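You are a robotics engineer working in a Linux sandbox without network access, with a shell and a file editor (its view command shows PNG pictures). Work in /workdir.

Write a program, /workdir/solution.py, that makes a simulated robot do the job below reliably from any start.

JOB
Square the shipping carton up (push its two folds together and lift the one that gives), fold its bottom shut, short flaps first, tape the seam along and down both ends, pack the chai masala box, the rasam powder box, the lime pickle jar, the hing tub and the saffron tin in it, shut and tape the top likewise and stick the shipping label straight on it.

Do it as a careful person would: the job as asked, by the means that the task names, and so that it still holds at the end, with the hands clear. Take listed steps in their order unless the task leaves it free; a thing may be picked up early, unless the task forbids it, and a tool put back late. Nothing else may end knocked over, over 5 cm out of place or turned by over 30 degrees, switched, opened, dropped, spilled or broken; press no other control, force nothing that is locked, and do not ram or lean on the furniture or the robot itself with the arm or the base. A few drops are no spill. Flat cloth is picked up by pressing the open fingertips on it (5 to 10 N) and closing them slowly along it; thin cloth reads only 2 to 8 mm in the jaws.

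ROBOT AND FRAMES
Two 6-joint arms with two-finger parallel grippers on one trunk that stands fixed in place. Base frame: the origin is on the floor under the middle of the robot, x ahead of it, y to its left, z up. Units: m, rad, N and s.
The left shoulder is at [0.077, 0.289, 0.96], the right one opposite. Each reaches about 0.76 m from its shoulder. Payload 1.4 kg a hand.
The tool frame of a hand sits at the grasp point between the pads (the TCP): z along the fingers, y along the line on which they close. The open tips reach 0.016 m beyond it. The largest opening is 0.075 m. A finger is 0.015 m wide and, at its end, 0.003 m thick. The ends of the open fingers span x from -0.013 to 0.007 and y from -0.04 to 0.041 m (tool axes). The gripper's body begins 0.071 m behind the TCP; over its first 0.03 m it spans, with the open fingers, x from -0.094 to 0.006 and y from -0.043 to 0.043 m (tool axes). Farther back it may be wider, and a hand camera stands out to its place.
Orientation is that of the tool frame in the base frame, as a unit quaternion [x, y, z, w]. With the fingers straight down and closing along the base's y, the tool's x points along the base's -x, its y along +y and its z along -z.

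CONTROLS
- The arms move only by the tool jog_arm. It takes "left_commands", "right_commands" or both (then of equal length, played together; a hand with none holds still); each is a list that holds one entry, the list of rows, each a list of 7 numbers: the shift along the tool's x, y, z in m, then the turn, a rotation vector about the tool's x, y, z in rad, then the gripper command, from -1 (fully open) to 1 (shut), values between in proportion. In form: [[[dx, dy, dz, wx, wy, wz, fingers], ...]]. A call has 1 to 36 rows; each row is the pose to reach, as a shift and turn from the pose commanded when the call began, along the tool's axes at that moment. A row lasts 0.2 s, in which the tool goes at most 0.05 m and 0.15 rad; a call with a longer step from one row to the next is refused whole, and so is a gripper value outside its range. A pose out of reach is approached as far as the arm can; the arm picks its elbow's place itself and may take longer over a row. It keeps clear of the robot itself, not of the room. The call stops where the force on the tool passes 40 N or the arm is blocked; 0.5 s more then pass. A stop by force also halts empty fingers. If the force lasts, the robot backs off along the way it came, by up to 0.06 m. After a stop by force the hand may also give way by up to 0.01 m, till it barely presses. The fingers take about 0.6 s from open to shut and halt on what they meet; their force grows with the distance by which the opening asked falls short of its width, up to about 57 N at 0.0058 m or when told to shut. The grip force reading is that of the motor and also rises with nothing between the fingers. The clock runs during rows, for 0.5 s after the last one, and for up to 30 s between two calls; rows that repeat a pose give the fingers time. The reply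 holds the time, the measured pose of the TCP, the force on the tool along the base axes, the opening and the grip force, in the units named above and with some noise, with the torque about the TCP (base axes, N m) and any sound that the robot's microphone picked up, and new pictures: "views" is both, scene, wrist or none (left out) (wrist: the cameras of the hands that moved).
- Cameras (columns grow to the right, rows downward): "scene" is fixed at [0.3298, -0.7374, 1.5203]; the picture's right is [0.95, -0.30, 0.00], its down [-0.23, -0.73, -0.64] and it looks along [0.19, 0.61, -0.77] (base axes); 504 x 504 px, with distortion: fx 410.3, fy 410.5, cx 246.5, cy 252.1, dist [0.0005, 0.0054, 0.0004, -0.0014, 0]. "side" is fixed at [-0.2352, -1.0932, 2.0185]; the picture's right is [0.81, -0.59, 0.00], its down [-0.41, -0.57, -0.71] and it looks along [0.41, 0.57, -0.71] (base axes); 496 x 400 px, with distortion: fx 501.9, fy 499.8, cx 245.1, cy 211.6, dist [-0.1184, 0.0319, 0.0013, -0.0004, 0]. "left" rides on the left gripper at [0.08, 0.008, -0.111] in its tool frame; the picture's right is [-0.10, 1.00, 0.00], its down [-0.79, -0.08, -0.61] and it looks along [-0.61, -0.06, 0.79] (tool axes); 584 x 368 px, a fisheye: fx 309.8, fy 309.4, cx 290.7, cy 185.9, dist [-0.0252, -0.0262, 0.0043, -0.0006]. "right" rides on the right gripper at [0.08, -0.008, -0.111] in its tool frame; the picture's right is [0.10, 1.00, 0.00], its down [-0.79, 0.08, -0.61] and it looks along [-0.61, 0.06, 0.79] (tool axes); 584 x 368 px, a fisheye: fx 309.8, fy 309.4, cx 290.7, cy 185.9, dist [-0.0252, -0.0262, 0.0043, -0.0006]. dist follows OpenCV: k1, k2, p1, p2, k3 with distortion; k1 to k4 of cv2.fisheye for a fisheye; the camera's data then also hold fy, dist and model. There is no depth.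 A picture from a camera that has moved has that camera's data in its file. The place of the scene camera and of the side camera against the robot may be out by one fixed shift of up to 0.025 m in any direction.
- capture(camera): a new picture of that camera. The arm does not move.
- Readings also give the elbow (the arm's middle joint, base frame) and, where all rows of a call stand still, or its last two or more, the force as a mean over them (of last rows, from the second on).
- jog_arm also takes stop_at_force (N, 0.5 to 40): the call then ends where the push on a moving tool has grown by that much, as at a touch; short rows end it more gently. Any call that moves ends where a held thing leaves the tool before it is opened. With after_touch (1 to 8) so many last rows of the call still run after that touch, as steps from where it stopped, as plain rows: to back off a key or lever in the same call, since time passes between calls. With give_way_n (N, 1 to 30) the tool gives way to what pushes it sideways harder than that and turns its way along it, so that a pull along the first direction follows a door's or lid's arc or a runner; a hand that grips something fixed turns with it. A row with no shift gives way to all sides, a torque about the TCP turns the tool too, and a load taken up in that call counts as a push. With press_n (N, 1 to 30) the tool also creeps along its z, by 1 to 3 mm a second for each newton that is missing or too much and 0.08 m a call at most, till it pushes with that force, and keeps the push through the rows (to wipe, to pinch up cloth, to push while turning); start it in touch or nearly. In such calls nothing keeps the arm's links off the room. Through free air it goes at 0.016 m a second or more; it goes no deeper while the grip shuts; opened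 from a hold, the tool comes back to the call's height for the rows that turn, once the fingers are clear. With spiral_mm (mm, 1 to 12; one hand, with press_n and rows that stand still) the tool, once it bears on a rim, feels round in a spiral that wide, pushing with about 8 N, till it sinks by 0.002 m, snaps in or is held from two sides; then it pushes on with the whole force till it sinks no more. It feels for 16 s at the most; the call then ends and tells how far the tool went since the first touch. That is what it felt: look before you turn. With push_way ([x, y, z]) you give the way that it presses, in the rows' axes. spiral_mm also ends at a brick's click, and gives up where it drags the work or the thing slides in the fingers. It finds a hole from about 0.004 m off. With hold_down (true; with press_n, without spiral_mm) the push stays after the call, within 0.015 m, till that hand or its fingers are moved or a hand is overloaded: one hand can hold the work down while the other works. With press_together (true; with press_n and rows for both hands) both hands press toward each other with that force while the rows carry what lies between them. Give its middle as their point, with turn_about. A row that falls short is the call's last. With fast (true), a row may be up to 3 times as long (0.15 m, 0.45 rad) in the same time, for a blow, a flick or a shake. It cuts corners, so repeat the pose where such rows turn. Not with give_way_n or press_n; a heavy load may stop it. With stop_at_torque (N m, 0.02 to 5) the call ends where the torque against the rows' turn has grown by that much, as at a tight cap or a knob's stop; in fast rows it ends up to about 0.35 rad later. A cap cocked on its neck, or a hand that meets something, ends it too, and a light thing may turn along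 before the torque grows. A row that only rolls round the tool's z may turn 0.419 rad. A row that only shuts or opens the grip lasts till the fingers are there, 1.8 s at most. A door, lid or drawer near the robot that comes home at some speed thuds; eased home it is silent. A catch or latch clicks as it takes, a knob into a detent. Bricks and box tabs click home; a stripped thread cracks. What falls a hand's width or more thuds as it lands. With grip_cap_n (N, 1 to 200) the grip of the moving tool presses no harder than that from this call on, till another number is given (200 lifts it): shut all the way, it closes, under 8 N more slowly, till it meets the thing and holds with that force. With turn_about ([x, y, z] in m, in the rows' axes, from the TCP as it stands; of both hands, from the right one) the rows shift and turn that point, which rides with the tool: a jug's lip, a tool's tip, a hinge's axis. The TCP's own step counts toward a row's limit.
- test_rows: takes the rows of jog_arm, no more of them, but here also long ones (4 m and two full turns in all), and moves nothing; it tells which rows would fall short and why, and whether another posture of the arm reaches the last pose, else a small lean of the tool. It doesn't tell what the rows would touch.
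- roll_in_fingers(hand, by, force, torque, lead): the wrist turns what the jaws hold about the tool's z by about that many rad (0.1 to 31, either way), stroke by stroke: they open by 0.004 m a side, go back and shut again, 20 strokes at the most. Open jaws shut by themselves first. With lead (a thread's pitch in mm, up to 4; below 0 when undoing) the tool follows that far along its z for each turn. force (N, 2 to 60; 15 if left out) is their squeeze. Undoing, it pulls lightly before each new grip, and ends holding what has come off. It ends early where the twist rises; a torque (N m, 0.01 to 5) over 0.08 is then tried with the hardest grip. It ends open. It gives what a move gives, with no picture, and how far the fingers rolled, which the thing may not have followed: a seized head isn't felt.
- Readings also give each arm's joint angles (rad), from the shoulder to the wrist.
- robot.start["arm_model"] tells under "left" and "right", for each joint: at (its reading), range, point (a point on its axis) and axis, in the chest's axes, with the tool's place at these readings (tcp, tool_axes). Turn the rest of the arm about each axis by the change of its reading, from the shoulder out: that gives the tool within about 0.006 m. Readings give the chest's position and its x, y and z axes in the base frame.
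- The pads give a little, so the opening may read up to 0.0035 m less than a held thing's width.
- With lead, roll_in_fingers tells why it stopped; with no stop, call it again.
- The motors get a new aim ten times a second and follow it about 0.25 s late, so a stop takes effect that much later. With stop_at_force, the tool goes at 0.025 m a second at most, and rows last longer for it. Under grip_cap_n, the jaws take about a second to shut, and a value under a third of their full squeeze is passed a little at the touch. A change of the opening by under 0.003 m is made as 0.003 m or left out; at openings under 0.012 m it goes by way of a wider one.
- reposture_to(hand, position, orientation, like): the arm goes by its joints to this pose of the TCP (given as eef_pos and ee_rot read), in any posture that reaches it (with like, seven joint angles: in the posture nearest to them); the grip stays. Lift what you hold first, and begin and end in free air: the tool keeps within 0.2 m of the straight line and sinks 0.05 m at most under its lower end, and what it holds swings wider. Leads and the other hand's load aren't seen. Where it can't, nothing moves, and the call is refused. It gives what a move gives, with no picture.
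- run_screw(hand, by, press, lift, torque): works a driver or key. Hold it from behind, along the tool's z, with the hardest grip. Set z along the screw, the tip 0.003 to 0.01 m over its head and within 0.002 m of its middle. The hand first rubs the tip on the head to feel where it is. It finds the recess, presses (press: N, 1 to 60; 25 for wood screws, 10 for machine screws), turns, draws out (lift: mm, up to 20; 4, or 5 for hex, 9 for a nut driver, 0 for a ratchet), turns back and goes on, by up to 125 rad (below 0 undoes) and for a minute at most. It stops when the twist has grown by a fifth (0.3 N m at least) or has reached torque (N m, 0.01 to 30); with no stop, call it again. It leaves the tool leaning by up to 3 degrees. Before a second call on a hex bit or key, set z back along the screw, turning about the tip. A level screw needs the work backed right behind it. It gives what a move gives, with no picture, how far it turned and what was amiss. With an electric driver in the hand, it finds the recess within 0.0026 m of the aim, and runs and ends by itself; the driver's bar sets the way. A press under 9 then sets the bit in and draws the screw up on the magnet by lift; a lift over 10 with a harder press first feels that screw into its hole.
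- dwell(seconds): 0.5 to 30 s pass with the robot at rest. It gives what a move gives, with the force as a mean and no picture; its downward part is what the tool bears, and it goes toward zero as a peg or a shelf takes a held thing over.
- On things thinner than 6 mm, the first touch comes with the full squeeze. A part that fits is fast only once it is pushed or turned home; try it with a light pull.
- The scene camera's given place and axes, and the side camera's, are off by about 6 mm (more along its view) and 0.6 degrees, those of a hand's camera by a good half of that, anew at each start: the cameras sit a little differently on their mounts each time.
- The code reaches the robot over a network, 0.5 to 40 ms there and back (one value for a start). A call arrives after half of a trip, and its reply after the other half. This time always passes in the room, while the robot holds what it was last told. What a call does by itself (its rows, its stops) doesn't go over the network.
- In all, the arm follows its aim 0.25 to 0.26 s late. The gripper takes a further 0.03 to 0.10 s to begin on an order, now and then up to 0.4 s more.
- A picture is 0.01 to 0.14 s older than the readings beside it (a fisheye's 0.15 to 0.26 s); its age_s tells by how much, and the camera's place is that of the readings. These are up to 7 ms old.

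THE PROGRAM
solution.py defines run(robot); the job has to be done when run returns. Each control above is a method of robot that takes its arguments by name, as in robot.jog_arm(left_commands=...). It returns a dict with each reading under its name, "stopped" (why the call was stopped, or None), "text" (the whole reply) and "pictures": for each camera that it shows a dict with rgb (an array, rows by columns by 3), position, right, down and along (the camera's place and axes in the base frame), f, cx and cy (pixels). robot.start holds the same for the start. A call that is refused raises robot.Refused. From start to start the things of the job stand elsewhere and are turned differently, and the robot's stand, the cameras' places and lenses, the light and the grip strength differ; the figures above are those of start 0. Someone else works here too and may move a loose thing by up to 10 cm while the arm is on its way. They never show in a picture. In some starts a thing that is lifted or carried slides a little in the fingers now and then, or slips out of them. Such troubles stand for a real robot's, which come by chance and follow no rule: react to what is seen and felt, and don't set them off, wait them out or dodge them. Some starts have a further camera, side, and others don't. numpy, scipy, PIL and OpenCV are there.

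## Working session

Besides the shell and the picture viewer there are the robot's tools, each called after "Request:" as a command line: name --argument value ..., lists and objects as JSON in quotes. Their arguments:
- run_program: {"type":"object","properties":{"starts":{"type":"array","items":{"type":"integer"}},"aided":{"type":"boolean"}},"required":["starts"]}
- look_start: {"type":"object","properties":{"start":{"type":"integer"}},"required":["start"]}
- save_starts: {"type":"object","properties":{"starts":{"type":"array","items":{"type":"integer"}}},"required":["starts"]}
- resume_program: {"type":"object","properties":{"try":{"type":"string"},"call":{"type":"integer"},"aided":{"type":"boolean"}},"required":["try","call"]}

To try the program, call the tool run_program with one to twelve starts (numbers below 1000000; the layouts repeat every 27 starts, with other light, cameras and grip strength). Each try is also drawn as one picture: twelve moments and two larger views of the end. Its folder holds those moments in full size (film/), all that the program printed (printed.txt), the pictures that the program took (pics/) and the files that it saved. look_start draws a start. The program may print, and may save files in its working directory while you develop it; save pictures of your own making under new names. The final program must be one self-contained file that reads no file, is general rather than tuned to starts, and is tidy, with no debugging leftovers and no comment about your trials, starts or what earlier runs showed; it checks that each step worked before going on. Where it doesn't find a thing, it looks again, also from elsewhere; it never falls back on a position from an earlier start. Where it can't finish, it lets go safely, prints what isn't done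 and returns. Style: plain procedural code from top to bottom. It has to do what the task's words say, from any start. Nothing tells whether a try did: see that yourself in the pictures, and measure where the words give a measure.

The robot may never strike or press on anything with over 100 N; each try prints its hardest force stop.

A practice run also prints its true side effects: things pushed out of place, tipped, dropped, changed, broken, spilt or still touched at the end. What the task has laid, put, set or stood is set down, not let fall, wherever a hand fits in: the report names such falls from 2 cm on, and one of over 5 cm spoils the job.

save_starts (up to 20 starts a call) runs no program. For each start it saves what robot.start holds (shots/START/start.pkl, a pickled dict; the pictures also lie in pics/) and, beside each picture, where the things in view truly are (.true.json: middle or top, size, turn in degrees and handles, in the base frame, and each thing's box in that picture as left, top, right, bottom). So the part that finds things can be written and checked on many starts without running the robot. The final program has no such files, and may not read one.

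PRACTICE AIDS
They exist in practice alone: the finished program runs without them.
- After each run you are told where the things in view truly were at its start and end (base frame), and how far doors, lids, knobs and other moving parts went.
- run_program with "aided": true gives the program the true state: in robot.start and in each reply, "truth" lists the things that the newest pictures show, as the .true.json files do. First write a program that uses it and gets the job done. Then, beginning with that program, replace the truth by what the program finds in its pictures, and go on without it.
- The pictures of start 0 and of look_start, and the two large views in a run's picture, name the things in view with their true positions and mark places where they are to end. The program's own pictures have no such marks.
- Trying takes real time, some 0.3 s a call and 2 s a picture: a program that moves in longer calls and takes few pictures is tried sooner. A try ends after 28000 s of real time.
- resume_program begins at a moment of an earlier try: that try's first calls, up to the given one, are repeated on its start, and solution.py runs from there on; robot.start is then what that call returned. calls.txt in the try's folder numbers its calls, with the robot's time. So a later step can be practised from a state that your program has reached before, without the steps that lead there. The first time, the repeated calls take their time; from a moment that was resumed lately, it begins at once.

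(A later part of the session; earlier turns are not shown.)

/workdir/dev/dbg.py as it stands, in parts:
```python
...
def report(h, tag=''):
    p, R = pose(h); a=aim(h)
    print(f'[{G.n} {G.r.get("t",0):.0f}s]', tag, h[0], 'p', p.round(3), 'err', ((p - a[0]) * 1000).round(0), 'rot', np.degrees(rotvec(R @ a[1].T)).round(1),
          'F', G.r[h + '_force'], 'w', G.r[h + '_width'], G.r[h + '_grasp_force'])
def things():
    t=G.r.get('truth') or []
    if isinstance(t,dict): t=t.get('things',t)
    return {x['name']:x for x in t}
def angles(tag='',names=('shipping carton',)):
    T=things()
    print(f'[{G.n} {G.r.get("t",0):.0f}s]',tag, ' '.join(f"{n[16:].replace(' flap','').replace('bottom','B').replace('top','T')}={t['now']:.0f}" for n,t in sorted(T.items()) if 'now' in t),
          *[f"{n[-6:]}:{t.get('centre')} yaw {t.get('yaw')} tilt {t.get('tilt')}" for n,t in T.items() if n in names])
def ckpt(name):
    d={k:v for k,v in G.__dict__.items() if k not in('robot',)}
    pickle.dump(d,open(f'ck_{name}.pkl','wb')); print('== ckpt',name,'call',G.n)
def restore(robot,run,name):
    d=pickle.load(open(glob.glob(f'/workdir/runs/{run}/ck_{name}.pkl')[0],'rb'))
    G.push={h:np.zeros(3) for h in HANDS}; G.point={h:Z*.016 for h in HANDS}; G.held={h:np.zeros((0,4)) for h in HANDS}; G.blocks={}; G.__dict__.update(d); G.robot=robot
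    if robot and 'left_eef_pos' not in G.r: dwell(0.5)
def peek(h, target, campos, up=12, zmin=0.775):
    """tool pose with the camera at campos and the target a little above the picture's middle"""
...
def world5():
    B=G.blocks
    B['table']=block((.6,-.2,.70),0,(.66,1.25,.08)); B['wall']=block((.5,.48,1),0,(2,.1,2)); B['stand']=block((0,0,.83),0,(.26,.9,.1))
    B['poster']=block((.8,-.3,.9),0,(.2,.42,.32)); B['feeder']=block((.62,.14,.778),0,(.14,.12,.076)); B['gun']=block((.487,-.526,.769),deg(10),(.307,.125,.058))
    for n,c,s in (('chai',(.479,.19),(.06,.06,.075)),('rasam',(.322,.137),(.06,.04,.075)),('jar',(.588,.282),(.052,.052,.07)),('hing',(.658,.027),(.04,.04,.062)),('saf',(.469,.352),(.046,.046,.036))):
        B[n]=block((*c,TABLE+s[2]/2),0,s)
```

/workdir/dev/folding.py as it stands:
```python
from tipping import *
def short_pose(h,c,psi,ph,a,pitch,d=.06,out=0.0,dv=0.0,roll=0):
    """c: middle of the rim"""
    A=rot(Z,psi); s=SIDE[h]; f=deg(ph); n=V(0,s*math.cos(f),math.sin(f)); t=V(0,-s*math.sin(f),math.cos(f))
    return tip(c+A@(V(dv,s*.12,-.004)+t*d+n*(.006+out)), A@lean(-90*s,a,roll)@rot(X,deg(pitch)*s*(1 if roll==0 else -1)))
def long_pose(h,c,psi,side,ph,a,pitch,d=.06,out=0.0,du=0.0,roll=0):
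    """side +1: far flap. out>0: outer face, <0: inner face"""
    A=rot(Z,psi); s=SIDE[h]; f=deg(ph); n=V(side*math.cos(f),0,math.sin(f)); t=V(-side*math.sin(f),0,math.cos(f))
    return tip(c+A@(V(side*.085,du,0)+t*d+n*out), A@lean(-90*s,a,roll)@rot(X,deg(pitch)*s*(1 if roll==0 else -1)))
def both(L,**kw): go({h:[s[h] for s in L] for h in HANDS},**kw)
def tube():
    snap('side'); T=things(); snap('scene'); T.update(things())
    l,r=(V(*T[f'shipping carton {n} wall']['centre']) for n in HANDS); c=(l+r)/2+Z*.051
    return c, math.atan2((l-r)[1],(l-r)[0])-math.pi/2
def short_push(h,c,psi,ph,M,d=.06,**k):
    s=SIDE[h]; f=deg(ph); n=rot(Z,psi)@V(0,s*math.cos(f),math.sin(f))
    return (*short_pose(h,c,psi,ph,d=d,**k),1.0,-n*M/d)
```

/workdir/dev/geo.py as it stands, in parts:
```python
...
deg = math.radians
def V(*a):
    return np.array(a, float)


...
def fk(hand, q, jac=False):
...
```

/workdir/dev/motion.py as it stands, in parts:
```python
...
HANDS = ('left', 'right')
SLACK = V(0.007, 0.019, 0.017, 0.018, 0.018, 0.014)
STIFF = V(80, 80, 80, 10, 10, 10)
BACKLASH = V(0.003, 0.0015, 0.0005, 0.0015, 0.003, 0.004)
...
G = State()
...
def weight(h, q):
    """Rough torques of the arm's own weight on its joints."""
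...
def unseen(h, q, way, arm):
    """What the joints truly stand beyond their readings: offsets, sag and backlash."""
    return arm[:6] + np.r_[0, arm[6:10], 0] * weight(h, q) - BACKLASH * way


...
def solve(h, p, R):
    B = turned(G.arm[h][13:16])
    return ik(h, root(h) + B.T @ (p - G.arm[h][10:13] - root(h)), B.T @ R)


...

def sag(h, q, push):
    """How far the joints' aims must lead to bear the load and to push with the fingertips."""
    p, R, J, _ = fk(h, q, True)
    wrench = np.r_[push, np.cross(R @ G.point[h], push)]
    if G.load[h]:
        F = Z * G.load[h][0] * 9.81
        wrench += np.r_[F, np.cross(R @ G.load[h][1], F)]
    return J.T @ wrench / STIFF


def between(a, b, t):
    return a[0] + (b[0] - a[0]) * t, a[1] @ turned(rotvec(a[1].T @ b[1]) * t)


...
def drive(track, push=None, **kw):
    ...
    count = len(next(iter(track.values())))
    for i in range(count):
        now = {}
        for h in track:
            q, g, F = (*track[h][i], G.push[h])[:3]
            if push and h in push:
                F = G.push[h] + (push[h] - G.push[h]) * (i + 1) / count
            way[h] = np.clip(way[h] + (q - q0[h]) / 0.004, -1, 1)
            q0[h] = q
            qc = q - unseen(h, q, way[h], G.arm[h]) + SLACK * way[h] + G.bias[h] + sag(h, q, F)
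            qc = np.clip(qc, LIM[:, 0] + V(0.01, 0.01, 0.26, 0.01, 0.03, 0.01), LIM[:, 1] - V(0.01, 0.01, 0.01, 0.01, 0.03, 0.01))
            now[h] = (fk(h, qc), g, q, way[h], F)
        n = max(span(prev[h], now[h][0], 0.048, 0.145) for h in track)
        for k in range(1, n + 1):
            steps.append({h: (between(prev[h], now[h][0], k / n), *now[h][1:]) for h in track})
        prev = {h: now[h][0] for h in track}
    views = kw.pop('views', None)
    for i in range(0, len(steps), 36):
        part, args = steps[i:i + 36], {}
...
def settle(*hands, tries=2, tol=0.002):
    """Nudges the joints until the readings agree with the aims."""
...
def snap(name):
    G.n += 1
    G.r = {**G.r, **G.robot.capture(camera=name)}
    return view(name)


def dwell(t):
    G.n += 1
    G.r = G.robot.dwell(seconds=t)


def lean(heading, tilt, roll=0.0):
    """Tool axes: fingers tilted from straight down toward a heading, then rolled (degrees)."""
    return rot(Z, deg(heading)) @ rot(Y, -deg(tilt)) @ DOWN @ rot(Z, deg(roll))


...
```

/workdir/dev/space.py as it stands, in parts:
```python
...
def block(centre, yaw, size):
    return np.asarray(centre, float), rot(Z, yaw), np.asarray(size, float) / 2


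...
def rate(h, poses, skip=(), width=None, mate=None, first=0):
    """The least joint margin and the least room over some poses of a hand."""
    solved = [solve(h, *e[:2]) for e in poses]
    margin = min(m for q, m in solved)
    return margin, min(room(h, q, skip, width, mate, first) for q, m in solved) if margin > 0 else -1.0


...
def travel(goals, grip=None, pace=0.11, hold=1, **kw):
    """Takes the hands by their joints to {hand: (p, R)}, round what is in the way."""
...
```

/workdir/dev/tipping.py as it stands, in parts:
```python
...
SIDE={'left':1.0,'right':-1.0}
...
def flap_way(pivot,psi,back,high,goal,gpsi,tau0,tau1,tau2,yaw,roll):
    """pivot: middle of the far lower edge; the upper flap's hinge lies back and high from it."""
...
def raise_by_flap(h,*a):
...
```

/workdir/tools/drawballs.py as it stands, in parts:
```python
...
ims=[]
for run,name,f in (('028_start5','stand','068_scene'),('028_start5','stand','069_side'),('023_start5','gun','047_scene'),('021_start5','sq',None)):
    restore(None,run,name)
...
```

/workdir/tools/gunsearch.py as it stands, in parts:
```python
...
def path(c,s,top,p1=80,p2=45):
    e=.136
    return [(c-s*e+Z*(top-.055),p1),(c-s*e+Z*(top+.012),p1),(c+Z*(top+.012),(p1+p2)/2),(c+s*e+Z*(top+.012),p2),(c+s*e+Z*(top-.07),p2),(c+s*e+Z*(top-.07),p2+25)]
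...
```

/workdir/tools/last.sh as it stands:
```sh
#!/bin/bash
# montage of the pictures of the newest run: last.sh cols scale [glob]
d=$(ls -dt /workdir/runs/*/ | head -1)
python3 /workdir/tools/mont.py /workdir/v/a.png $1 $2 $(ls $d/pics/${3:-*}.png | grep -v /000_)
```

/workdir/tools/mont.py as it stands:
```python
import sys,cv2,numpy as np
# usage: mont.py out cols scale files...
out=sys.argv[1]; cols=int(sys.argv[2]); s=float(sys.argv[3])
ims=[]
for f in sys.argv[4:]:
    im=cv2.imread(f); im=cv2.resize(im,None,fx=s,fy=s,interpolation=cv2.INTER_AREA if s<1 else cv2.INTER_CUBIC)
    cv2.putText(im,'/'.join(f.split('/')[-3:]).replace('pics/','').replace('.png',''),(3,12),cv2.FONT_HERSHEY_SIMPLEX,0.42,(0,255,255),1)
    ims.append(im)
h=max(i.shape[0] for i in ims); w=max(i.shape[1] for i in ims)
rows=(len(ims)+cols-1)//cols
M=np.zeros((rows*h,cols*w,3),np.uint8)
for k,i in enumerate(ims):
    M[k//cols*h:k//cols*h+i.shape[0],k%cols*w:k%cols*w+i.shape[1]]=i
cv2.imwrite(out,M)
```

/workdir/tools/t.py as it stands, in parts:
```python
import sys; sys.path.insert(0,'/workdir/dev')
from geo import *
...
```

```bash
cd /workdir; python3 - <<'E'
s=open('dev/motion.py').read()
s=s.replace("SLACK = V(0.007, 0.019, 0.017, 0.018, 0.018, 0.014)\n","SLACK = V(0.0063, 0.004, 0.009, 0.014, 0.015, 0.017)\nSLACK_BY_LOAD = V(0, 0.019, 0.006, 0.009, 0.018, 0)\n")
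s=s.replace('''            q0[h] = q
            qc = q - unseen(h, q, way[h], G.arm[h]) + SLACK * way[h] + G.bias[h] + sag(h, q, F)
''','''            G.bias[h] = G.bias[h] * np.exp(-np.abs(q - q0[h]) / 0.12 - np.abs(q - q0[h]).max() / 0.5)
            q0[h] = q
            qc = q - unseen(h, q, way[h], G.arm[h]) + G.bias[h] + lead(h, q, way[h], F)
''')
a=s.index('def sag('); b=s.index('def between')
s=s[:a]+'''def lead(h, q, way, push):
    """How far the joints' aims must lead to overcome friction, to bear the load and to push with the fingertips."""
    p, R, J, _ = fk(h, q, True)
    wrench = np.r_[push, np.cross(R @ G.point[h], push)]
    if G.load[h]:
        F = Z * G.load[h][0] * 9.81
        wrench += np.r_[F, np.cross(R @ G.load[h][1], F)]
    torque, own = J.T @ wrench, weight(h, q)
    borne = np.abs(own - torque / V(1, 8, 4, 1, 1, 1))
    return torque / STIFF + (SLACK + SLACK_BY_LOAD * borne) * way - V(0, 0.001, 0.001, 0.002, 0, 0) - V(0, 0.003, 0, 0, 0.01, 0) * own


'''+s[b:]
open('dev/motion.py','w').write(s)
s=open('dev/dbg.py').read()
s=s.replace("G.robot=robot\n","G.robot=robot\n    if int(run[:3])<36: G.bias={h:np.zeros(6) for h in HANDS}\n")
open('dev/dbg.py','w').write(s)
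E
cat > solution.py <<'E'
import sys; sys.path.insert(0, '/workdir/dev')
from folding import *
def run(robot):
    restore(robot,'021_start5','sq'); world5()
    G.blocks['carton']=block((.476,-.126,.825),deg(2),(.272,.3,.17))
    travel({'left': (V(0.3, 0.2, 1.05), lean(-20, 35))})
    raise_by_flap('right',V(.609,-.147,.745),deg(2),.183,.16,V(.335,-.2,.74),0,55,45,28,-10,-90)
    c,psi=tube(); print(c,psi); ckpt('stand')
    G.blocks['carton']=block(c-Z*.051,psi,(.19,.31,.272))
    at=lambda ph,M=.3,**k:{h:short_push(h,c,psi,ph,M,a=42,pitch=-22,dv=-.02*SIDE[h],**k) for h in HANDS}
    def run(L,tag,**kw):
        both(L,step=.01,views='scene',**kw); angles(tag)
        for h in HANDS: report(h)
    travel(at(0,0,out=.05),grip=1.0); run([at(0,0,out=.02)],'near')
    run([at(0,0),at(5,.15),at(15),at(30)],'30')
    run([at(45),at(60)],'60')
    run([at(75),at(90)],'90')
    run([at(90,0,out=.02),at(80,0,out=.06)],'free')
    run([at(60,0),at(90),at(105),at(120)],'120')
    run([at(105,.1),at(90,0),at(80,0,out=.06)],'free')
    run([at(60,0),at(90,.1),at(105),at(120),at(135,d=.055)],'135')
    run([at(105,.1),at(90,0),at(80,0,out=.06)],'free')
    dwell(5); snap('side'); angles('free')
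    ckpt('short')
E
cat > tools/s1.py <<'E'
import sys; sys.path.insert(0,'/workdir/dev')
from folding import *
restore(None,'021_start5','sq'); world5()
for w in flap_way(V(.609,-.147,.745),deg(2),.183,.16,V(.335,-.2,.74),0,55,45,28,-10,-90):
    print([float(round(solve('right',*e[:2])[1],2)) for e in w], w[-1][0])
E
python3 tools/s1.py; rm -f joints.log tools/joints.log
```

```text
[0.53, 0.59] [ 0.358  -0.153   0.9078]
[0.65, 0.68, 0.68] [ 0.3665 -0.1527  0.9467]
[0.7, 0.71, 0.72, 0.56, 0.38] [ 0.2546 -0.1972  1.0288]
[0.49, 0.56, 0.61, 0.64, 0.65, 0.64] [ 0.4877 -0.1972  0.993 ]
```

Request:
resume_program --try "021_start5" --call 37 --aided true

```text
start 5: the program ran to its end; ended at 176 s after 22 calls; force stops 0; side effects: none; picture: runs/036_start5/film.png
truly, at the start (base frame, m): shipping carton middle [0.478, -0.105, 0.742], turned -90.0 degrees; chai masala box middle [0.479, 0.19, 0.777], turned -68.0 degrees; shipping carton inside top [0.433, -0.105, 0.828], turned -90.0 degrees; rasam powder box middle [0.333, 0.112, 0.777], turned 81.0 degrees; lime pickle jar middle [0.588, 0.282, 0.775], turned -138.0 degrees; hing tub middle [0.658, 0.027, 0.771], turned -71.0 degrees; saffron tin middle [0.469, 0.352, 0.758], turned 96.0 degrees; shipping label middle [0.603, 0.14, 0.815], turned -90.0 degrees; shipping carton left bottom flap middle [0.388, -0.07, 0.749], turned to 0.0 degrees (shut 90.0, open 0.0); shipping carton front bottom flap middle [0.384, -0.105, 0.742], turned to 0.0 degrees (shut 90.0, open 0.0); shipping carton left wall middle [0.478, -0.07, 0.749], turned to 2.0 degrees (shut 90.0, open 0.0); shipping carton back bottom flap middle [0.384, -0.275, 0.752], turned to 0.0 degrees (shut 90.0, open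 0.0); shipping carton right bottom flap middle [0.388, -0.31, 0.745], turned to -0.0 degrees (shut 90.0, open 0.0); shipping carton back wall middle [0.478, -0.275, 0.752], turned to 178.0 degrees (shut 90.0, open 0.0); label feeder middle [0.629, 0.14, 0.777], turned -90.0 degrees; shipping carton left top flap middle [0.568, -0.07, 0.749], turned to 0.0 degrees (shut 90.0, open 0.0)
truly, at the end (base frame, m): shipping carton middle [0.318, -0.268, 0.876], turned 3.0 degrees; chai masala box middle [0.479, 0.19, 0.777], turned -68.0 degrees; shipping carton inside top [0.314, -0.181, 0.921], turned 3.0 degrees; rasam powder box middle [0.322, 0.137, 0.777], turned 82.0 degrees; lime pickle jar middle [0.588, 0.282, 0.775], turned -138.0 degrees; hing tub middle [0.658, 0.027, 0.771], turned -71.0 degrees; saffron tin middle [0.469, 0.352, 0.758], turned 96.0 degrees; shipping label middle [0.603, 0.14, 0.815], turned -90.0 degrees; shipping carton back bottom flap middle [0.421, -0.125, 0.97], turned to -5.4 degrees (shut 90.0, open 0.0); shipping carton right bottom flap middle [0.49, -0.193, 0.966], turned to 1.3 degrees (shut 90.0, open 0.0); shipping carton back wall middle [0.421, -0.129, 0.876], turned to 130.2 degrees (shut 90.0, open 0.0); shipping carton right wall middle [0.491, -0.193, 0.876], turned to 49.8 degrees (shut 90.0, open 0.0); shipping carton front bottom flap middle [0.318, -0.267, 0.97], turned to 1.3 degrees (shut 90.0, open 0.0); shipping carton back top flap middle [0.421, -0.129, 0.783], turned to 0.7 degrees (shut 90.0, open 0.0); shipping carton right top flap middle [0.491, -0.193, 0.787], turned to 0.4 degrees (shut 90.0, open 0.0); shipping carton left bottom flap middle [0.247, -0.202, 0.966], turned to -1.3 degrees (shut 90.0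, open 0.0)
truly, parts that move: shipping carton left bottom flap turns from 90 (shut) to 0 (open) degrees: 0 at the start, -1.3 to 6.1 on the way, -1.3 at the end; shipping carton front bottom flap turns from 90 (shut) to 0 (open) degrees: 0 at the start, -5 to 1.3 on the way, 1.3 at the end; shipping carton left wall turns from 90 (shut) to 0 (open) degrees: 2 at the start, 2 to 72.5 on the way, 50.9 at the end; shipping carton back bottom flap turns from 90 (shut) to 0 (open) degrees: 0 at the start, -21.3 to 0.1 on the way, -5.4 at the end; shipping carton right bottom flap turns from 90 (shut) to 0 (open) degrees: -0 at the start, -0 to 4 on the way, 1.3 at the end; shipping carton back wall turns from 90 (shut) to 0 (open) degrees: 178 at the start, 107.5 to 178 on the way, 130.2 at the end; shipping carton left top flap turns from 90 (shut) to 0 (open) degrees: 0 at the start, 0 to 0 on the way, -0 at the end; shipping carton front top flap turns from 90 (shut) to 0 (open) degrees: 0.3 at the start, -2.9 to 1.3 on the way, -0.3 at the end
[51 154s]  r p [ 0.495 -0.254  0.971] err [ 7. -4.  1.] rot [-0.1 -0.3 -1.3] F [5.6, -4.8, 5.7] w 0.0 43.0
[52 155s] 90 back B=-6 back wall=161 front B=-5 front T=-3 left B=6 left T=-0 left wall=19 right B=2 right wall=19 carton:[0.39, -0.155, 0.876] yaw -40.0 tilt 90
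[52 155s]  l p [ 0.455 -0.09   0.93 ] err [  1.   8. -11.] rot [1.6 2.4 2.3] F [0.3, 3.6, 7.8] w 0.0 44.9
[52 155s]  r p [ 0.509 -0.256  0.957] err [ 20. -17.  16.] rot [-0.7 -4.  -3.7] F [2.4, -6.3, 9.5] w 0.0 43.1
[53 157s] free back B=-6 back wall=147 front B=-1 left B=1 left T=-0 left wall=33 right B=2 right wall=33 carton:[0.377, -0.188, 0.876] yaw -28.0 tilt 90
[53 157s]  l p [ 0.457 -0.086  0.997] err [  3.  -0. -14.] rot [1.8 1.  0.6] F [-0.3, -0.2, -2.9] w 0.0 45.0
[53 157s]  r p [ 0.494 -0.253  1.007] err [ 6. -1. -3.] rot [-0.9  0.1 -1.1] F [0.8, 1.1, -2.9] w 0.0 43.1
[54 160s] 120 back B=-6 back wall=158 front T=-2 left B=2 left T=-0 left wall=22 right B=2 right T=0 right wall=22 carton:[0.359, -0.163, 0.876] yaw -29.0 tilt 90
[54 160s]  l p [ 0.439 -0.062  0.863] err [-15.  31. -47.] rot [8.3 7.1 2.9] F [0.1, 1.2, 2.8] w 0.0 44.6
[54 160s]  r p [ 0.509 -0.255  0.929] err [ 21. -11.  19.] rot [-0.1 -3.9 -2.7] F [0.9, 0.8, 4.6] w 0.0 43.5
[55 164s] free back B=-5 back T=0 back wall=132 front B=0 left B=1 right B=1 right T=0 right wall=48 carton:[0.344, -0.242, 0.876] yaw 4.0 tilt 85
[55 164s]  l p [ 0.457 -0.089  1.002] err [ 3. -3. -8.] rot [1.2 0.2 0.4] F [-1.1, -0.4, -3.1] w 0.0 45.4
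[55 164s]  r p [ 0.493 -0.251  1.01 ] err [ 5.  1. -1.] rot [-0.3 -0.2 -0.6] F [0.0, 1.7, -2.7] w 0.0 43.7
[56 167s] 135 back B=-6 back T=1 back wall=129 front B=1 front T=-0 left wall=51 right B=1 right T=0 right wall=51 carton:[0.323, -0.252, 0.876] yaw 8.0 tilt 89
[56 167s]  l p [ 0.442 -0.044  0.849] err [-12.  37. -51.] rot [9.1 6.9 3.1] F [5.5, -5.2, -0.5] w 0.0 45.5
[56 167s]  r p [ 0.503 -0.26   0.925] err [15. -3. 24.] rot [ 1.8 -2.1 -3.1] F [-0.2, 0.8, 13.5] w 0.0 42.9
[57 170s] free back B=-5 back T=1 back wall=130 front B=1 left B=-1 right B=1 right T=0 right wall=50 carton:[0.318, -0.268, 0.876] yaw 3.0 tilt 90
[57 170s]  l p [ 0.456 -0.089  1.001] err [ 3. -3. -9.] rot [0.9 0.3 0.3] F [-1.1, 0.3, -3.3] w 0.0 45.3
[57 170s]  r p [ 0.495 -0.25   1.01 ] err [ 6.  1. -0.] rot [-0.3  0.  -0.6] F [0.8, 1.4, -2.9] w 0.0 43.7
[59 176s] free back B=-5 back T=1 back wall=130 front B=1 left B=-1 right B=1 right T=0 right wall=50 carton:[0.318, -0.268, 0.876] yaw 3.0 tilt 90
== ckpt short call 59
```

```bash
cd /workdir; sed -n 8,24p runs/036_start5/printed.txt; tools/last.sh 4 0.6 '*scene'
```

```text
[44 142s]  r p [ 0.497 -0.197  0.996] err [9. 0. 3.] rot [-0.2 -1.  -0.8] F [-5.3, -2.4, -2.0] w 0.0524 0.3
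[44 142s] 88 back B=-5 back T=0 back wall=112 front B=1 left B=0 left wall=68 right B=-0 right T=1 right wall=68 carton:[0.359, -0.135, 0.874] yaw -91.0 tilt 80
[45 144s] free back B=-5 back T=0 back wall=112 front B=1 left B=0 left wall=68 right B=-0 right T=1 right wall=68 carton:[0.382, -0.136, 0.876] yaw -91.0 tilt 89
[ 0.477 -0.169  0.928] -0.03277514440407581
== ckpt stand call 47
[49 150s] near back B=-6 back wall=109 front B=1 left B=0 left T=-0 left wall=71 right B=-0 right wall=71 carton:[0.401, -0.141, 0.876] yaw -92.0 tilt 90
[49 150s]  l p [ 0.461 -0.014  0.989] err [ 5. -2. -6.] rot [1.  0.1 0.8] F [-5.0, 3.5, -3.3] w 0.0 45.2
[49 150s]  r p [ 0.489 -0.327  0.995] err [ 3. -2.  0.] rot [-0.5  0.3 -0.9] F [4.9, -3.4, 2.8] w 0.0 43.5
[50 152s] 30 back B=-6 back wall=138 front B=-2 left B=4 left T=-0 left wall=42 right B=4 right wall=42 carton:[0.393, -0.168, 0.876] yaw -47.0 tilt 90
[50 152s]  l p [ 0.447 -0.073  0.976] err [ -7. -10. -14.] rot [ 0.5  2.2 -1.3] F [-5.1, 7.1, -1.8] w 0.0 45.1
[50 152s]  r p [ 0.487 -0.267  0.982] err [-1.  7. -8.] rot [1.1 2.  0. ] F [6.2, -5.3, 2.1] w 0.0 43.6
[51 154s] 60 back B=-6 back wall=154 front B=-3 front T=-1 left B=4 left T=-0 left wall=26 right B=2 right wall=26 carton:[0.388, -0.159, 0.876] yaw -41.0 tilt 90
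[51 154s]  l p [ 0.448 -0.085  0.95 ] err [ -5.   2. -21.] rot [2.1 3.2 0.4] F [-5.5, 7.4, 1.3] w 0.0 45.4
[51 154s]  r p [ 0.495 -0.254  0.971] err [ 7. -4.  1.] rot [-0.1 -0.3 -1.3] F [5.6, -4.8, 5.7] w 0.0 43.0
[52 155s] 90 back B=-6 back wall=161 front B=-5 front T=-3 left B=6 left T=-0 left wall=19 right B=2 right wall=19 carton:[0.39, -0.155, 0.876] yaw -40.0 tilt 90
[52 155s]  l p [ 0.455 -0.09   0.93 ] err [  1.   8. -11.] rot [1.6 2.4 2.3] F [0.3, 3.6, 7.8] w 0.0 44.9
[52 155s]  r p [ 0.509 -0.256  0.957] err [ 20. -17.  16.] rot [-0.7 -4.  -3.7] F [2.4, -6.3, 9.5] w 0.0 43.1
```

```bash
cd /workdir; cat > solution.py <<'E'
import sys; sys.path.insert(0, '/workdir/dev')
from folding import *
def run(robot):
    restore(robot,'032_start5','spread')
    go({h:[(aim(h)[0]+Z*.03,aim(h)[1])] for h in HANDS})
    c=V(.5215,-.17,.927); psi=-.111
    G.blocks['carton']=block(c-Z*.051,psi,(.2,.29,.272))
    at=lambda ph,M=.3,**k:{h:short_push(h,c,psi,ph,M,a=42,pitch=-22,dv=-.005*SIDE[h],**k) for h in HANDS}
    def run(L,tag,**kw):
        both(L,step=.01,views='scene',**kw); angles(tag)
        for h in HANDS: report(h)
    travel(at(0,0,out=.05),grip=1.0); run([at(0,0,out=.015)],'near')
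    run([at(0,0),at(5,.15),at(15),at(30)],'30')
    run([at(45),at(60)],'60')
    run([at(75),at(90)],'90')
    run([at(90,0,out=.02),at(60,0,out=.04)],'free')
    run([at(60,0),at(90),at(105),at(120)],'120')
    run([at(105,.1),at(90,0),at(70,0,out=.04)],'free')
    run([at(60,0),at(90,.1),at(105),at(120),at(135,d=.055)],'135')
    run([at(105,.1),at(90,0),at(80,0,out=.06)],'free')
    dwell(5); snap('side'); angles('free')
    ckpt('short')
E
```

```text
(no output)
```

Request:
resume_program --try "032_start5" --call 56 --aided true

```text
start 5: the program ran to its end; ended at 191 s after 13 calls; force stops 0; side effects: order carton back bottom is still touched; picture: runs/037_start5/film.png
truly, at the start (base frame, m): shipping carton middle [0.478, -0.105, 0.742], turned -90.0 degrees; chai masala box middle [0.479, 0.19, 0.777], turned -68.0 degrees; shipping carton inside top [0.433, -0.105, 0.828], turned -90.0 degrees; rasam powder box middle [0.333, 0.112, 0.777], turned 81.0 degrees; lime pickle jar middle [0.588, 0.282, 0.775], turned -138.0 degrees; hing tub middle [0.658, 0.027, 0.771], turned -71.0 degrees; saffron tin middle [0.469, 0.352, 0.758], turned 96.0 degrees; shipping label middle [0.603, 0.14, 0.815], turned -90.0 degrees; shipping carton left bottom flap middle [0.388, -0.07, 0.749], turned to 0.0 degrees (shut 90.0, open 0.0); shipping carton front bottom flap middle [0.384, -0.105, 0.742], turned to 0.0 degrees (shut 90.0, open 0.0); shipping carton left wall middle [0.478, -0.07, 0.749], turned to 2.0 degrees (shut 90.0, open 0.0); shipping carton back bottom flap middle [0.384, -0.275, 0.752], turned to 0.0 degrees (shut 90.0, open 0.0); shipping carton right bottom flap middle [0.388, -0.31, 0.745], turned to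 -0.0 degrees (shut 90.0, open 0.0); shipping carton back wall middle [0.478, -0.275, 0.752], turned to 178.0 degrees (shut 90.0, open 0.0); label feeder middle [0.629, 0.14, 0.777], turned -90.0 degrees; shipping carton left top flap middle [0.568, -0.07, 0.749], turned to 0.0 degrees (shut 90.0, open 0.0)
truly, at the end (base frame, m): shipping carton middle [0.35, -0.215, 0.876], turned -8.0 degrees; chai masala box middle [0.479, 0.19, 0.777], turned -68.0 degrees; shipping carton inside top [0.361, -0.133, 0.928], turned -8.0 degrees; rasam powder box middle [0.322, 0.137, 0.777], turned 82.0 degrees; lime pickle jar middle [0.588, 0.282, 0.775], turned -138.0 degrees; saffron tin middle [0.469, 0.352, 0.758], turned 96.0 degrees; shipping label middle [0.603, 0.14, 0.815], turned -90.0 degrees; shipping carton back bottom flap middle [0.484, -0.11, 0.98], turned to -4.8 degrees (shut 90.0, open 0.0); shipping carton right bottom flap middle [0.534, -0.183, 0.971], turned to 4.2 degrees (shut 90.0, open 0.0); shipping carton back wall middle [0.484, -0.106, 0.887], turned to 134.3 degrees (shut 90.0, open 0.0); shipping carton right wall middle [0.538, -0.178, 0.881], turned to 45.7 degrees (shut 90.0, open 0.0); shipping carton front bottom flap middle [0.349, -0.222, 0.97], turned to 0.8 degrees (shut 90.0, open 0.0); shipping carton back top flap middle [0.485, -0.098, 0.793], turned to -0.1 degrees (shut 90.0, open 0.0); shipping carton right top flap middle [0.538, -0.17, 0.792], turned to 0.5 degrees (shut 90.0, open 0.0); shipping carton left bottom flap middle [0.296, -0.151, 0.971], turned to 0.5 degrees (shut 90.0, open 0.0); shipping carton left wall middle [0.297, -0.143, 0.881], turned to 45.7 degrees (shut 90.0, open 0.0)
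truly, parts that move: shipping carton left bottom flap turns from 90 (shut) to 0 (open) degrees: 0 at the start, 0 to 11.3 on the way, 0.5 at the end; shipping carton front bottom flap turns from 90 (shut) to 0 (open) degrees: 0 at the start, -5 to 0.8 on the way, 0.8 at the end; shipping carton left wall turns from 90 (shut) to 0 (open) degrees: 2 at the start, 2 to 79.2 on the way, 45.7 at the end; shipping carton back bottom flap turns from 90 (shut) to 0 (open) degrees: 0 at the start, -9.7 to 0 on the way, -4.8 at the end; shipping carton right bottom flap turns from 90 (shut) to 0 (open) degrees: -0 at the start, -0 to 15.7 on the way, 4.2 at the end; shipping carton back wall turns from 90 (shut) to 0 (open) degrees: 178 at the start, 100.8 to 178 on the way, 134.3 at the end; shipping carton left top flap turns from 90 (shut) to 0 (open) degrees: 0 at the start, -0.5 to 0 on the way, -0.5 at the end; shipping carton right wall turns from 90 (shut) to 0 (open) degrees: 79.2 at the start, 15.2 to 79.2 on the way, 45.7 at the end
r [  7. -10.   1.] rot [-2.  -0.4 -2.1] F [0.9, -2.7, 2.9] w 0.0 43.2
[62 170s] 90 back B=-10 back wall=165 front B=-4 left B=5 left wall=15 right B=4 right T=0 right wall=15 carton:[0.419, -0.126, 0.876] yaw -51.0 tilt 90
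[62 170s]  l p [ 0.518 -0.093  0.921] err [ -1.   6. -19.] rot [0.9 3.5 1.8] F [1.2, 4.1, 10.8] w 0.0 45.0
[62 170s]  r p [ 0.519 -0.253  0.94 ] err [  6. -13.   0.] rot [-0.6  0.7 -3.8] F [0.3, -3.8, 7.3] w 0.0 43.9
[63 173s] free back B=-7 back T=-1 back wall=139 front B=-1 left B=1 left T=-0 left wall=41 right B=4 right wall=41 carton:[0.414, -0.152, 0.883] yaw -44.0 tilt 81
[63 173s]  l p [ 0.523 -0.073  0.985] err [  1.  -4. -18.] rot [0.5 0.8 0.9] F [-1.5, -0.3, -3.0] w 0.0 45.5
[63 173s]  r p [ 0.515 -0.269  1.002] err [ 5.  1. -1.] rot [-0.1  0.1 -0.7] F [0.1, 1.5, -3.3] w 0.0 43.7
[64 176s] 120 back B=-6 back T=-1 back wall=158 left T=-0 left wall=22 right B=4 right T=0 right wall=22 carton:[0.38, -0.14, 0.876] yaw -36.0 tilt 89
[64 176s]  l p [ 0.507 -0.067  0.855] err [-12.  27. -54.] rot [7.  7.5 3.5] F [6.0, -3.5, -0.4] w 0.0 44.9
[64 176s]  r p [ 0.502 -0.258  0.889] err [-11. -14. -20.] rot [-2.5  5.2 -3. ] F [1.0, -0.6, 1.6] w 0.0 43.5
[65 178s] free back B=-5 back T=-1 back wall=136 front B=-1 left B=1 left wall=44 right B=4 right T=0 right wall=44 carton:[0.376, -0.185, 0.876] yaw -21.0 tilt 85
[65 178s]  l p [ 0.526 -0.084  0.984] err [  5.  -4. -14.] rot [0.3 0.3 0.4] F [-9.7, 6.4, -1.6] w 0.0 45.2
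[65 178s]  r p [ 0.515 -0.257  0.998] err [4. 1. 0.] rot [-0.3 -0.2 -0.3] F [1.3, 1.0, -3.3] w 0.0 43.4
[66 182s] 135 back B=-6 back T=-0 back wall=136 front B=-1 left T=-0 left wall=44 right B=4 right T=0 right wall=44 carton:[0.36, -0.193, 0.88] yaw -15.0 tilt 87
[66 182s]  l p [ 0.51  -0.046  0.837] err [-10.  36. -62.] rot [8.1 7.6 3.9] F [8.0, -6.2, -0.8] w 0.0 45.4
[66 182s]  r p [ 0.525 -0.262  0.924] err [14. -6. 25.] rot [ 1.8 -2.  -3. ] F [-0.2, -0.2, 14.1] w 0.0 43.7
[67 185s] free back B=-5 back T=-0 back wall=135 front B=1 left B=0 left wall=45 right B=4 right T=0 right wall=45 carton:[0.35, -0.215, 0.876] yaw -8.0 tilt 85
[67 185s]  l p [ 0.524 -0.09   0.975] err [  5.  -3. -35.] rot [1.5 1.8 0.7] F [-5.0, 3.7, -2.8] w 0.0 44.8
[67 185s]  r p [ 0.515 -0.249  1.01 ] err [4. 2. 0.] rot [-0.5  0.  -0.3] F [0.5, 1.4, -2.4] w 0.0 43.3
[69 191s] free back B=-5 back T=-0 back wall=134 front B=1 left B=0 left wall=46 right B=4 right T=0 right wall=46 carton:[0.35, -0.215, 0.876] yaw -8.0 tilt 85
== ckpt short call 69
```

```bash
cd /workdir
cat >> dev/folding.py <<'E'
def panel(mid,along,up,length,height):
    return mid+up*height/2, np.column_stack([along,np.cross(up,along),up]), V(length,.004,height)/2
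def sides(c,psi,skew=0.0):
    """name: (hinge middle, outward normal, length); skew = short walls' turn against square"""
    v,u=rot(Z,psi)@X,rot(Z,psi)@Y; w,n=rot(Z,psi+skew)@X,rot(Z,psi+skew)@Y
    return {'left':(c+u*.12-Z*.004,n,.17),'right':(c-u*.12-Z*.004,-n,.17),'far':(c+w*.085,v,.24),'near':(c-w*.085,-v,.24)}
def set_tube(c,psi,skew=0.0,**ang):
    G.blocks.pop('carton',None)
    for k,(m,n,L) in sides(c,psi,skew).items():
        f=deg(ang.get(k,0)); al=np.cross(Z,n)
        G.blocks['wall '+k]=panel(m,al,-Z,L,m[2]-TABLE); G.blocks['flap '+k]=panel(m,al,Z*math.cos(f)-n*math.sin(f),L,.085)
def tube():
    snap('side'); T=things(); snap('scene'); T.update(things())
    l,r=(V(*T[f'shipping carton {n} wall']['centre']) for n in HANDS); c=(l+r)/2+Z*.051
    return c, math.atan2((l-r)[1],(l-r)[0])-math.pi/2, deg(T['shipping carton left wall']['now']-90)
def pinch_pose(name,c,psi,skew,ph,extra=0.0,pitch=20,d=.06,dv=0.0,g=1.0,down=0.0):
    m,n,L=sides(c,psi,skew)[name]; s=SIDE[name]; w=np.cross(n,Z)*s
    B=np.column_stack([w,np.cross(Z,w),Z])
    return (*tip(m+w*dv+rot(w,s*deg(ph))@Z*d, rot(w,s*deg(ph+extra))@B@lean(0,pitch)),g,-Z*down)
E
cat > tools/s1.py <<'E'
import sys; sys.path.insert(0,'/workdir/dev')
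from folding import *
restore(None,'036_start5','stand'); world5()
c=V(.477,-.169,.927); psi=-.033
for name in ('right','left'):
 for pitch in (15,25,35):
  out=[]
  for ph,ex,sk,d in ((0,0,-20,.12),(0,0,-20,.06),(20,12,-10,.06),(40,12,0,.06),(50,12,0,.06)):
    set_tube(c,psi,deg(sk),**{name:ph,'far':-5})
    m,g=rate('right',[pinch_pose(name,c,psi,deg(sk),ph,ex,pitch,d)],('flap '+name,),.004)
    out.append('%.2f/%.3f'%(m,g))
  print(name,pitch,out)
E
python3 tools/s1.py
```

```text
right 15 ['-0.04/-1.000', '0.28/0.059', '-0.05/-1.000', '-0.07/-1.000', '-0.28/-1.000']
right 25 ['0.27/0.082', '0.53/0.051', '0.29/0.032', '0.34/0.022', '0.20/-0.003']
right 35 ['0.53/0.079', '0.78/0.044', '0.61/0.033', '0.53/0.014', '0.37/-0.005']
left 15 ['-0.48/-1.000', '-0.19/-1.000', '0.76/0.047', '0.76/0.018', '0.59/-0.001']
left 25 ['-0.25/-1.000', '0.08/0.050', '0.98/0.032', '0.88/0.022', '0.72/0.002']
left 35 ['-0.14/-1.000', '0.34/0.039', '1.19/0.018', '0.96/0.014', '0.84/-0.005']
```

```bash
cd /workdir; cat > solution.py <<'E'
import sys; sys.path.insert(0, '/workdir/dev')
from folding import *
def run(robot):
    restore(robot,'036_start5','stand'); h='right'
    ang={'far':-5}
    for name,e0,pitch in (('right',0,28),('left',15,30)):
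        c,psi,sk=tube(); print(c,psi,sk); set_tube(c,psi,sk,**ang)
        at=lambda ph,ex,k,**kw: pinch_pose(name,c,psi,sk*k,ph,ex,pitch,**kw)
        def run(L,tag,**kw): go({h:L},step=.01,turn=.08,views='scene',**kw); angles(tag); report(h)
        travel({h:at(0,e0,1,d=.115)},grip=-1.0)
        run([at(0,e0,1,d=.055,g=-1),at(0,e0,1,d=.055,g=0),at(0,e0/2,1,d=.055,g=.7),at(0,0,1,d=.055),at(0,0,1,d=.055),at(0,0,1,d=.055,down=3)],'pinch')
        run([at(5,10,.8,d=.055,down=5),at(20,14,.4,d=.055,down=6)],'20')
        run([at(35,14,0,d=.055,down=6),at(45,14,0,d=.055,down=6)],'45')
        run([at(25,0,0,d=.055,down=1),at(22,0,0,d=.055,g=0),at(22,0,0,d=.125,g=0)],'free')
        ang[name]=22
    c,psi,sk=tube(); print(c,psi,sk); set_tube(c,psi,sk,**ang); angles('end')
    ckpt('crease')
E
```

```text
(no output)
```

Request:
resume_program --try "036_start5" --call 47 --aided true

```text
start 5: the program ran to its end; ended at 175 s after 16 calls; force stops 0; side effects: none; picture: runs/038_start5/film.png
truly, at the start (base frame, m): shipping carton middle [0.478, -0.105, 0.742], turned -90.0 degrees; chai masala box middle [0.479, 0.19, 0.777], turned -68.0 degrees; shipping carton inside top [0.433, -0.105, 0.828], turned -90.0 degrees; rasam powder box middle [0.333, 0.112, 0.777], turned 81.0 degrees; lime pickle jar middle [0.588, 0.282, 0.775], turned -138.0 degrees; hing tub middle [0.658, 0.027, 0.771], turned -71.0 degrees; saffron tin middle [0.469, 0.352, 0.758], turned 96.0 degrees; shipping label middle [0.603, 0.14, 0.815], turned -90.0 degrees; shipping carton left bottom flap middle [0.388, -0.07, 0.749], turned to 0.0 degrees (shut 90.0, open 0.0); shipping carton front bottom flap middle [0.384, -0.105, 0.742], turned to 0.0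 degrees (shut 90.0, open 0.0); shipping carton left wall middle [0.478, -0.07, 0.749], turned to 2.0 degrees (shut 90.0, open 0.0); shipping carton back bottom flap middle [0.384, -0.275, 0.752], turned to 0.0 degrees (shut 90.0, open 0.0); shipping carton right bottom flap middle [0.388, -0.31, 0.745], turned to -0.0 degrees (shut 90.0, open 0.0); shipping carton back wall middle [0.478, -0.275, 0.752], turned to 178.0 degrees (shut 90.0, open 0.0); label feeder middle [0.629, 0.14, 0.777], turned -90.0 degrees; shipping carton left top flap middle [0.568, -0.07, 0.749], turned to 0.0 degrees (shut 90.0, open 0.0)
truly, at the end (base frame, m): shipping carton middle [0.394, -0.171, 0.876], turned -90.0 degrees; chai masala box middle [0.479, 0.19, 0.777], turned -68.0 degrees; shipping carton inside top [0.481, -0.17, 0.921], turned -90.0 degrees; rasam powder box middle [0.322, 0.137, 0.777], turned 82.0 degrees; lime pickle jar middle [0.588, 0.282, 0.775], turned -138.0 degrees; hing tub middle [0.658, 0.027, 0.771], turned -71.0 degrees; saffron tin middle [0.469, 0.352, 0.758], turned 96.0 degrees; shipping label middle [0.603, 0.14, 0.815], turned -90.0 degrees; shipping carton left bottom flap middle [0.48, -0.07, 0.962], turned to 25.0 degrees (shut 90.0, open 0.0); shipping carton front bottom flap middle [0.395, -0.171, 0.97], turned to 1.1 degrees (shut 90.0, open 0.0); shipping carton back bottom flap middle [0.572, -0.176, 0.97], turned to -5.6 degrees (shut 90.0, open 0.0); shipping carton left wall middle [0.481, -0.051, 0.876], turned to 88.0 degrees (shut 90.0, open 0.0); shipping carton right bottom flap middle [0.482, -0.276, 0.962], turned to 25.8 degrees (shut 90.0, open 0.0); shipping carton back wall middle [0.568, -0.176, 0.876], turned to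 92.0 degrees (shut 90.0, open 0.0); shipping carton right wall middle [0.482, -0.295, 0.876], turned to 88.0 degrees (shut 90.0, open 0.0); shipping carton left top flap middle [0.481, -0.051, 0.787], turned to -0.0 degrees (shut 90.0, open 0.0)
truly, parts that move: shipping carton left bottom flap turns from 90 (shut) to 0 (open) degrees: 0 at the start, 0 to 54.1 on the way, 25 at the end; shipping carton front bottom flap turns from 90 (shut) to 0 (open) degrees: 0 at the start, 0 to 1.7 on the way, 1.1 at the end; shipping carton left wall turns from 90 (shut) to 0 (open) degrees: 2 at the start, 2 to 88.3 on the way, 88 at the end; shipping carton back bottom flap turns from 90 (shut) to 0 (open) degrees: 0 at the start, -21.3 to 0.1 on the way, -5.6 at the end; shipping carton right bottom flap turns from 90 (shut) to 0 (open) degrees: -0 at the start, -0.2 to 55.5 on the way, 25.8 at the end; shipping carton back wall turns from 90 (shut) to 0 (open) degrees: 178 at the start, 91.7 to 178 on the way, 92 at the end; shipping carton left top flap turns from 90 (shut) to 0 (open) degrees: 0 at the start, 0 to 0 on the way, -0 at the end; shipping carton front top flap turns from 90 (shut) to 0 (open) degrees: 0.3 at the start, 0.3 to 1.3 on the way, 0.7 at the end
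[ 0.482  -0.1695  0.927 ] -0.03290992437495577 -0.36826447217080344
[51 152s] pinch back B=-6 back T=1 back wall=111 front B=1 left B=0 right B=-0 right T=1 right wall=69 carton:[0.406, -0.133, 0.876] yaw -93.0 tilt 90
[51 152s]  r p [ 0.475 -0.284  0.989] err [ 4.  3. -3.] rot [ 0.1  0.1 -0.9] F [4.6, 1.6, 2.8] w 0.0027 58.8
[52 154s] 20 back B=-6 back T=1 back wall=101 front B=1 left B=0 right B=33 right T=1 right wall=79 carton:[0.397, -0.161, 0.877] yaw -93.0 tilt 90
[52 154s]  r p [ 0.481 -0.263  0.978] err [ 5. -1. -8.] rot [ 1.2  0.1 -2.7] F [-7.0, -4.0, 0.7] w 0.0027 59.4
[53 156s] 45 back B=-6 back T=1 back wall=93 front B=2 left B=0 right B=56 right T=1 right wall=87 carton:[0.395, -0.165, 0.877] yaw -91.0 tilt 90
[53 156s]  r p [ 0.479 -0.236  0.96 ] err [ 7.  2. -9.] rot [ 4.   0.3 -1.9] F [-3.8, -6.2, 5.5] w 0.0027 58.7
[54 160s] free back B=-6 back T=1 back wall=92 front B=1 left B=0 left wall=88 right B=26 right T=1 right wall=88 carton:[0.394, -0.167, 0.876] yaw -91.0 tilt 90
[54 160s]  r p [ 0.479 -0.238  1.052] err [ 7. -1.  0.] rot [-0.3 -0.5 -1. ] F [-6.2, -3.7, -3.4] w 0.0375 0.0
[ 0.4805 -0.172   0.927 ] -0.020488935736088232 -0.0383972435438753
[58 167s] pinch back B=-6 back wall=93 front B=1 front T=1 left B=1 left T=-0 left wall=87 right B=26 carton:[0.392, -0.165, 0.877] yaw -91.0 tilt 90
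[58 167s]  r p [ 0.484 -0.046  0.994] err [9. 6. 3.] rot [ 1.3 -0.7 -0.3] F [-4.8, -3.0, 0.7] w 0.0024 59.5
[59 169s] 20 back B=-6 back wall=92 front B=1 left B=32 left T=-0 left wall=88 right B=26 right wall=88 carton:[0.391, -0.167, 0.877] yaw -91.0 tilt 90
[59 169s]  r p [ 0.481 -0.083  0.983] err [ 7. -5. -3.] rot [-1.7 -0.1 -1.3] F [2.8, 1.3, 6.2] w 0.0024 58.6
[60 171s] 45 back B=-6 back wall=92 front B=1 left B=54 left T=-0 left wall=88 right B=26 right wall=88 carton:[0.391, -0.171, 0.877] yaw -91.0 tilt 90
[60 171s]  r p [ 0.481 -0.107  0.966] err [ 7. -5. -3.] rot [-3.7  1.2 -2.9] F [0.0, 2.3, 16.2] w 0.0027 59.2
[61 175s] free back B=-6 back wall=92 front B=1 front T=1 left B=25 left T=-0 left wall=88 right B=26 right wall=88 carton:[0.394, -0.171, 0.876] yaw -90.0 tilt 90
[61 175s]  r p [ 0.482 -0.102  1.055] err [8. 2. 3.] rot [-0.1 -0.7 -0.4] F [-1.1, 0.7, -2.3] w 0.0375 0.1
[ 0.4815 -0.173   0.927 ] 0.004098337709848687 -0.03490658503988659
[63 175s] end back B=-6 back wall=92 front B=1 front T=1 left B=25 left T=-0 left wall=88 right B=26 right wall=88 carton:[0.394, -0.171, 0.876] yaw -90.0 tilt 90
== ckpt crease call 63
```

```bash
cd /workdir
cat > solution.py <<'E'
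import sys; sys.path.insert(0, '/workdir/dev')
from folding import *
def run(robot):
    restore(robot,'038_start5','crease')
    c=V(.4815,-.173,.927); psi=0
    at=lambda ph,M=.2,**k:{h:short_push(h,c,psi,ph,M,a=42,pitch=-22,**k) for h in HANDS}
    def run(L,tag,**kw):
        both(L,step=.01,views='scene',**kw); angles(tag)
        for h in HANDS: report(h)
    travel(at(25,0,out=.04),grip=1.0)
    run([at(25,0),at(35,.1),at(45,.15),at(60)],'60')
    run([at(75),at(90)],'90')
    run([at(75,.05),at(60,0),at(45,0,out=.01)],'free')
    run([at(60,0),at(90),at(105),at(120)],'120')
    run([at(105,.1),at(90,0),at(70,0,out=.01)],'free')
    run([at(90,0),at(105,.1),at(120),at(135,d=.06)],'135')
    run([at(105,.0),at(90,0),at(80,0,out=.02)],'free')
    dwell(20); snap('side'); angles('free')
    ckpt('short')
E
```

```text
(no output)
```

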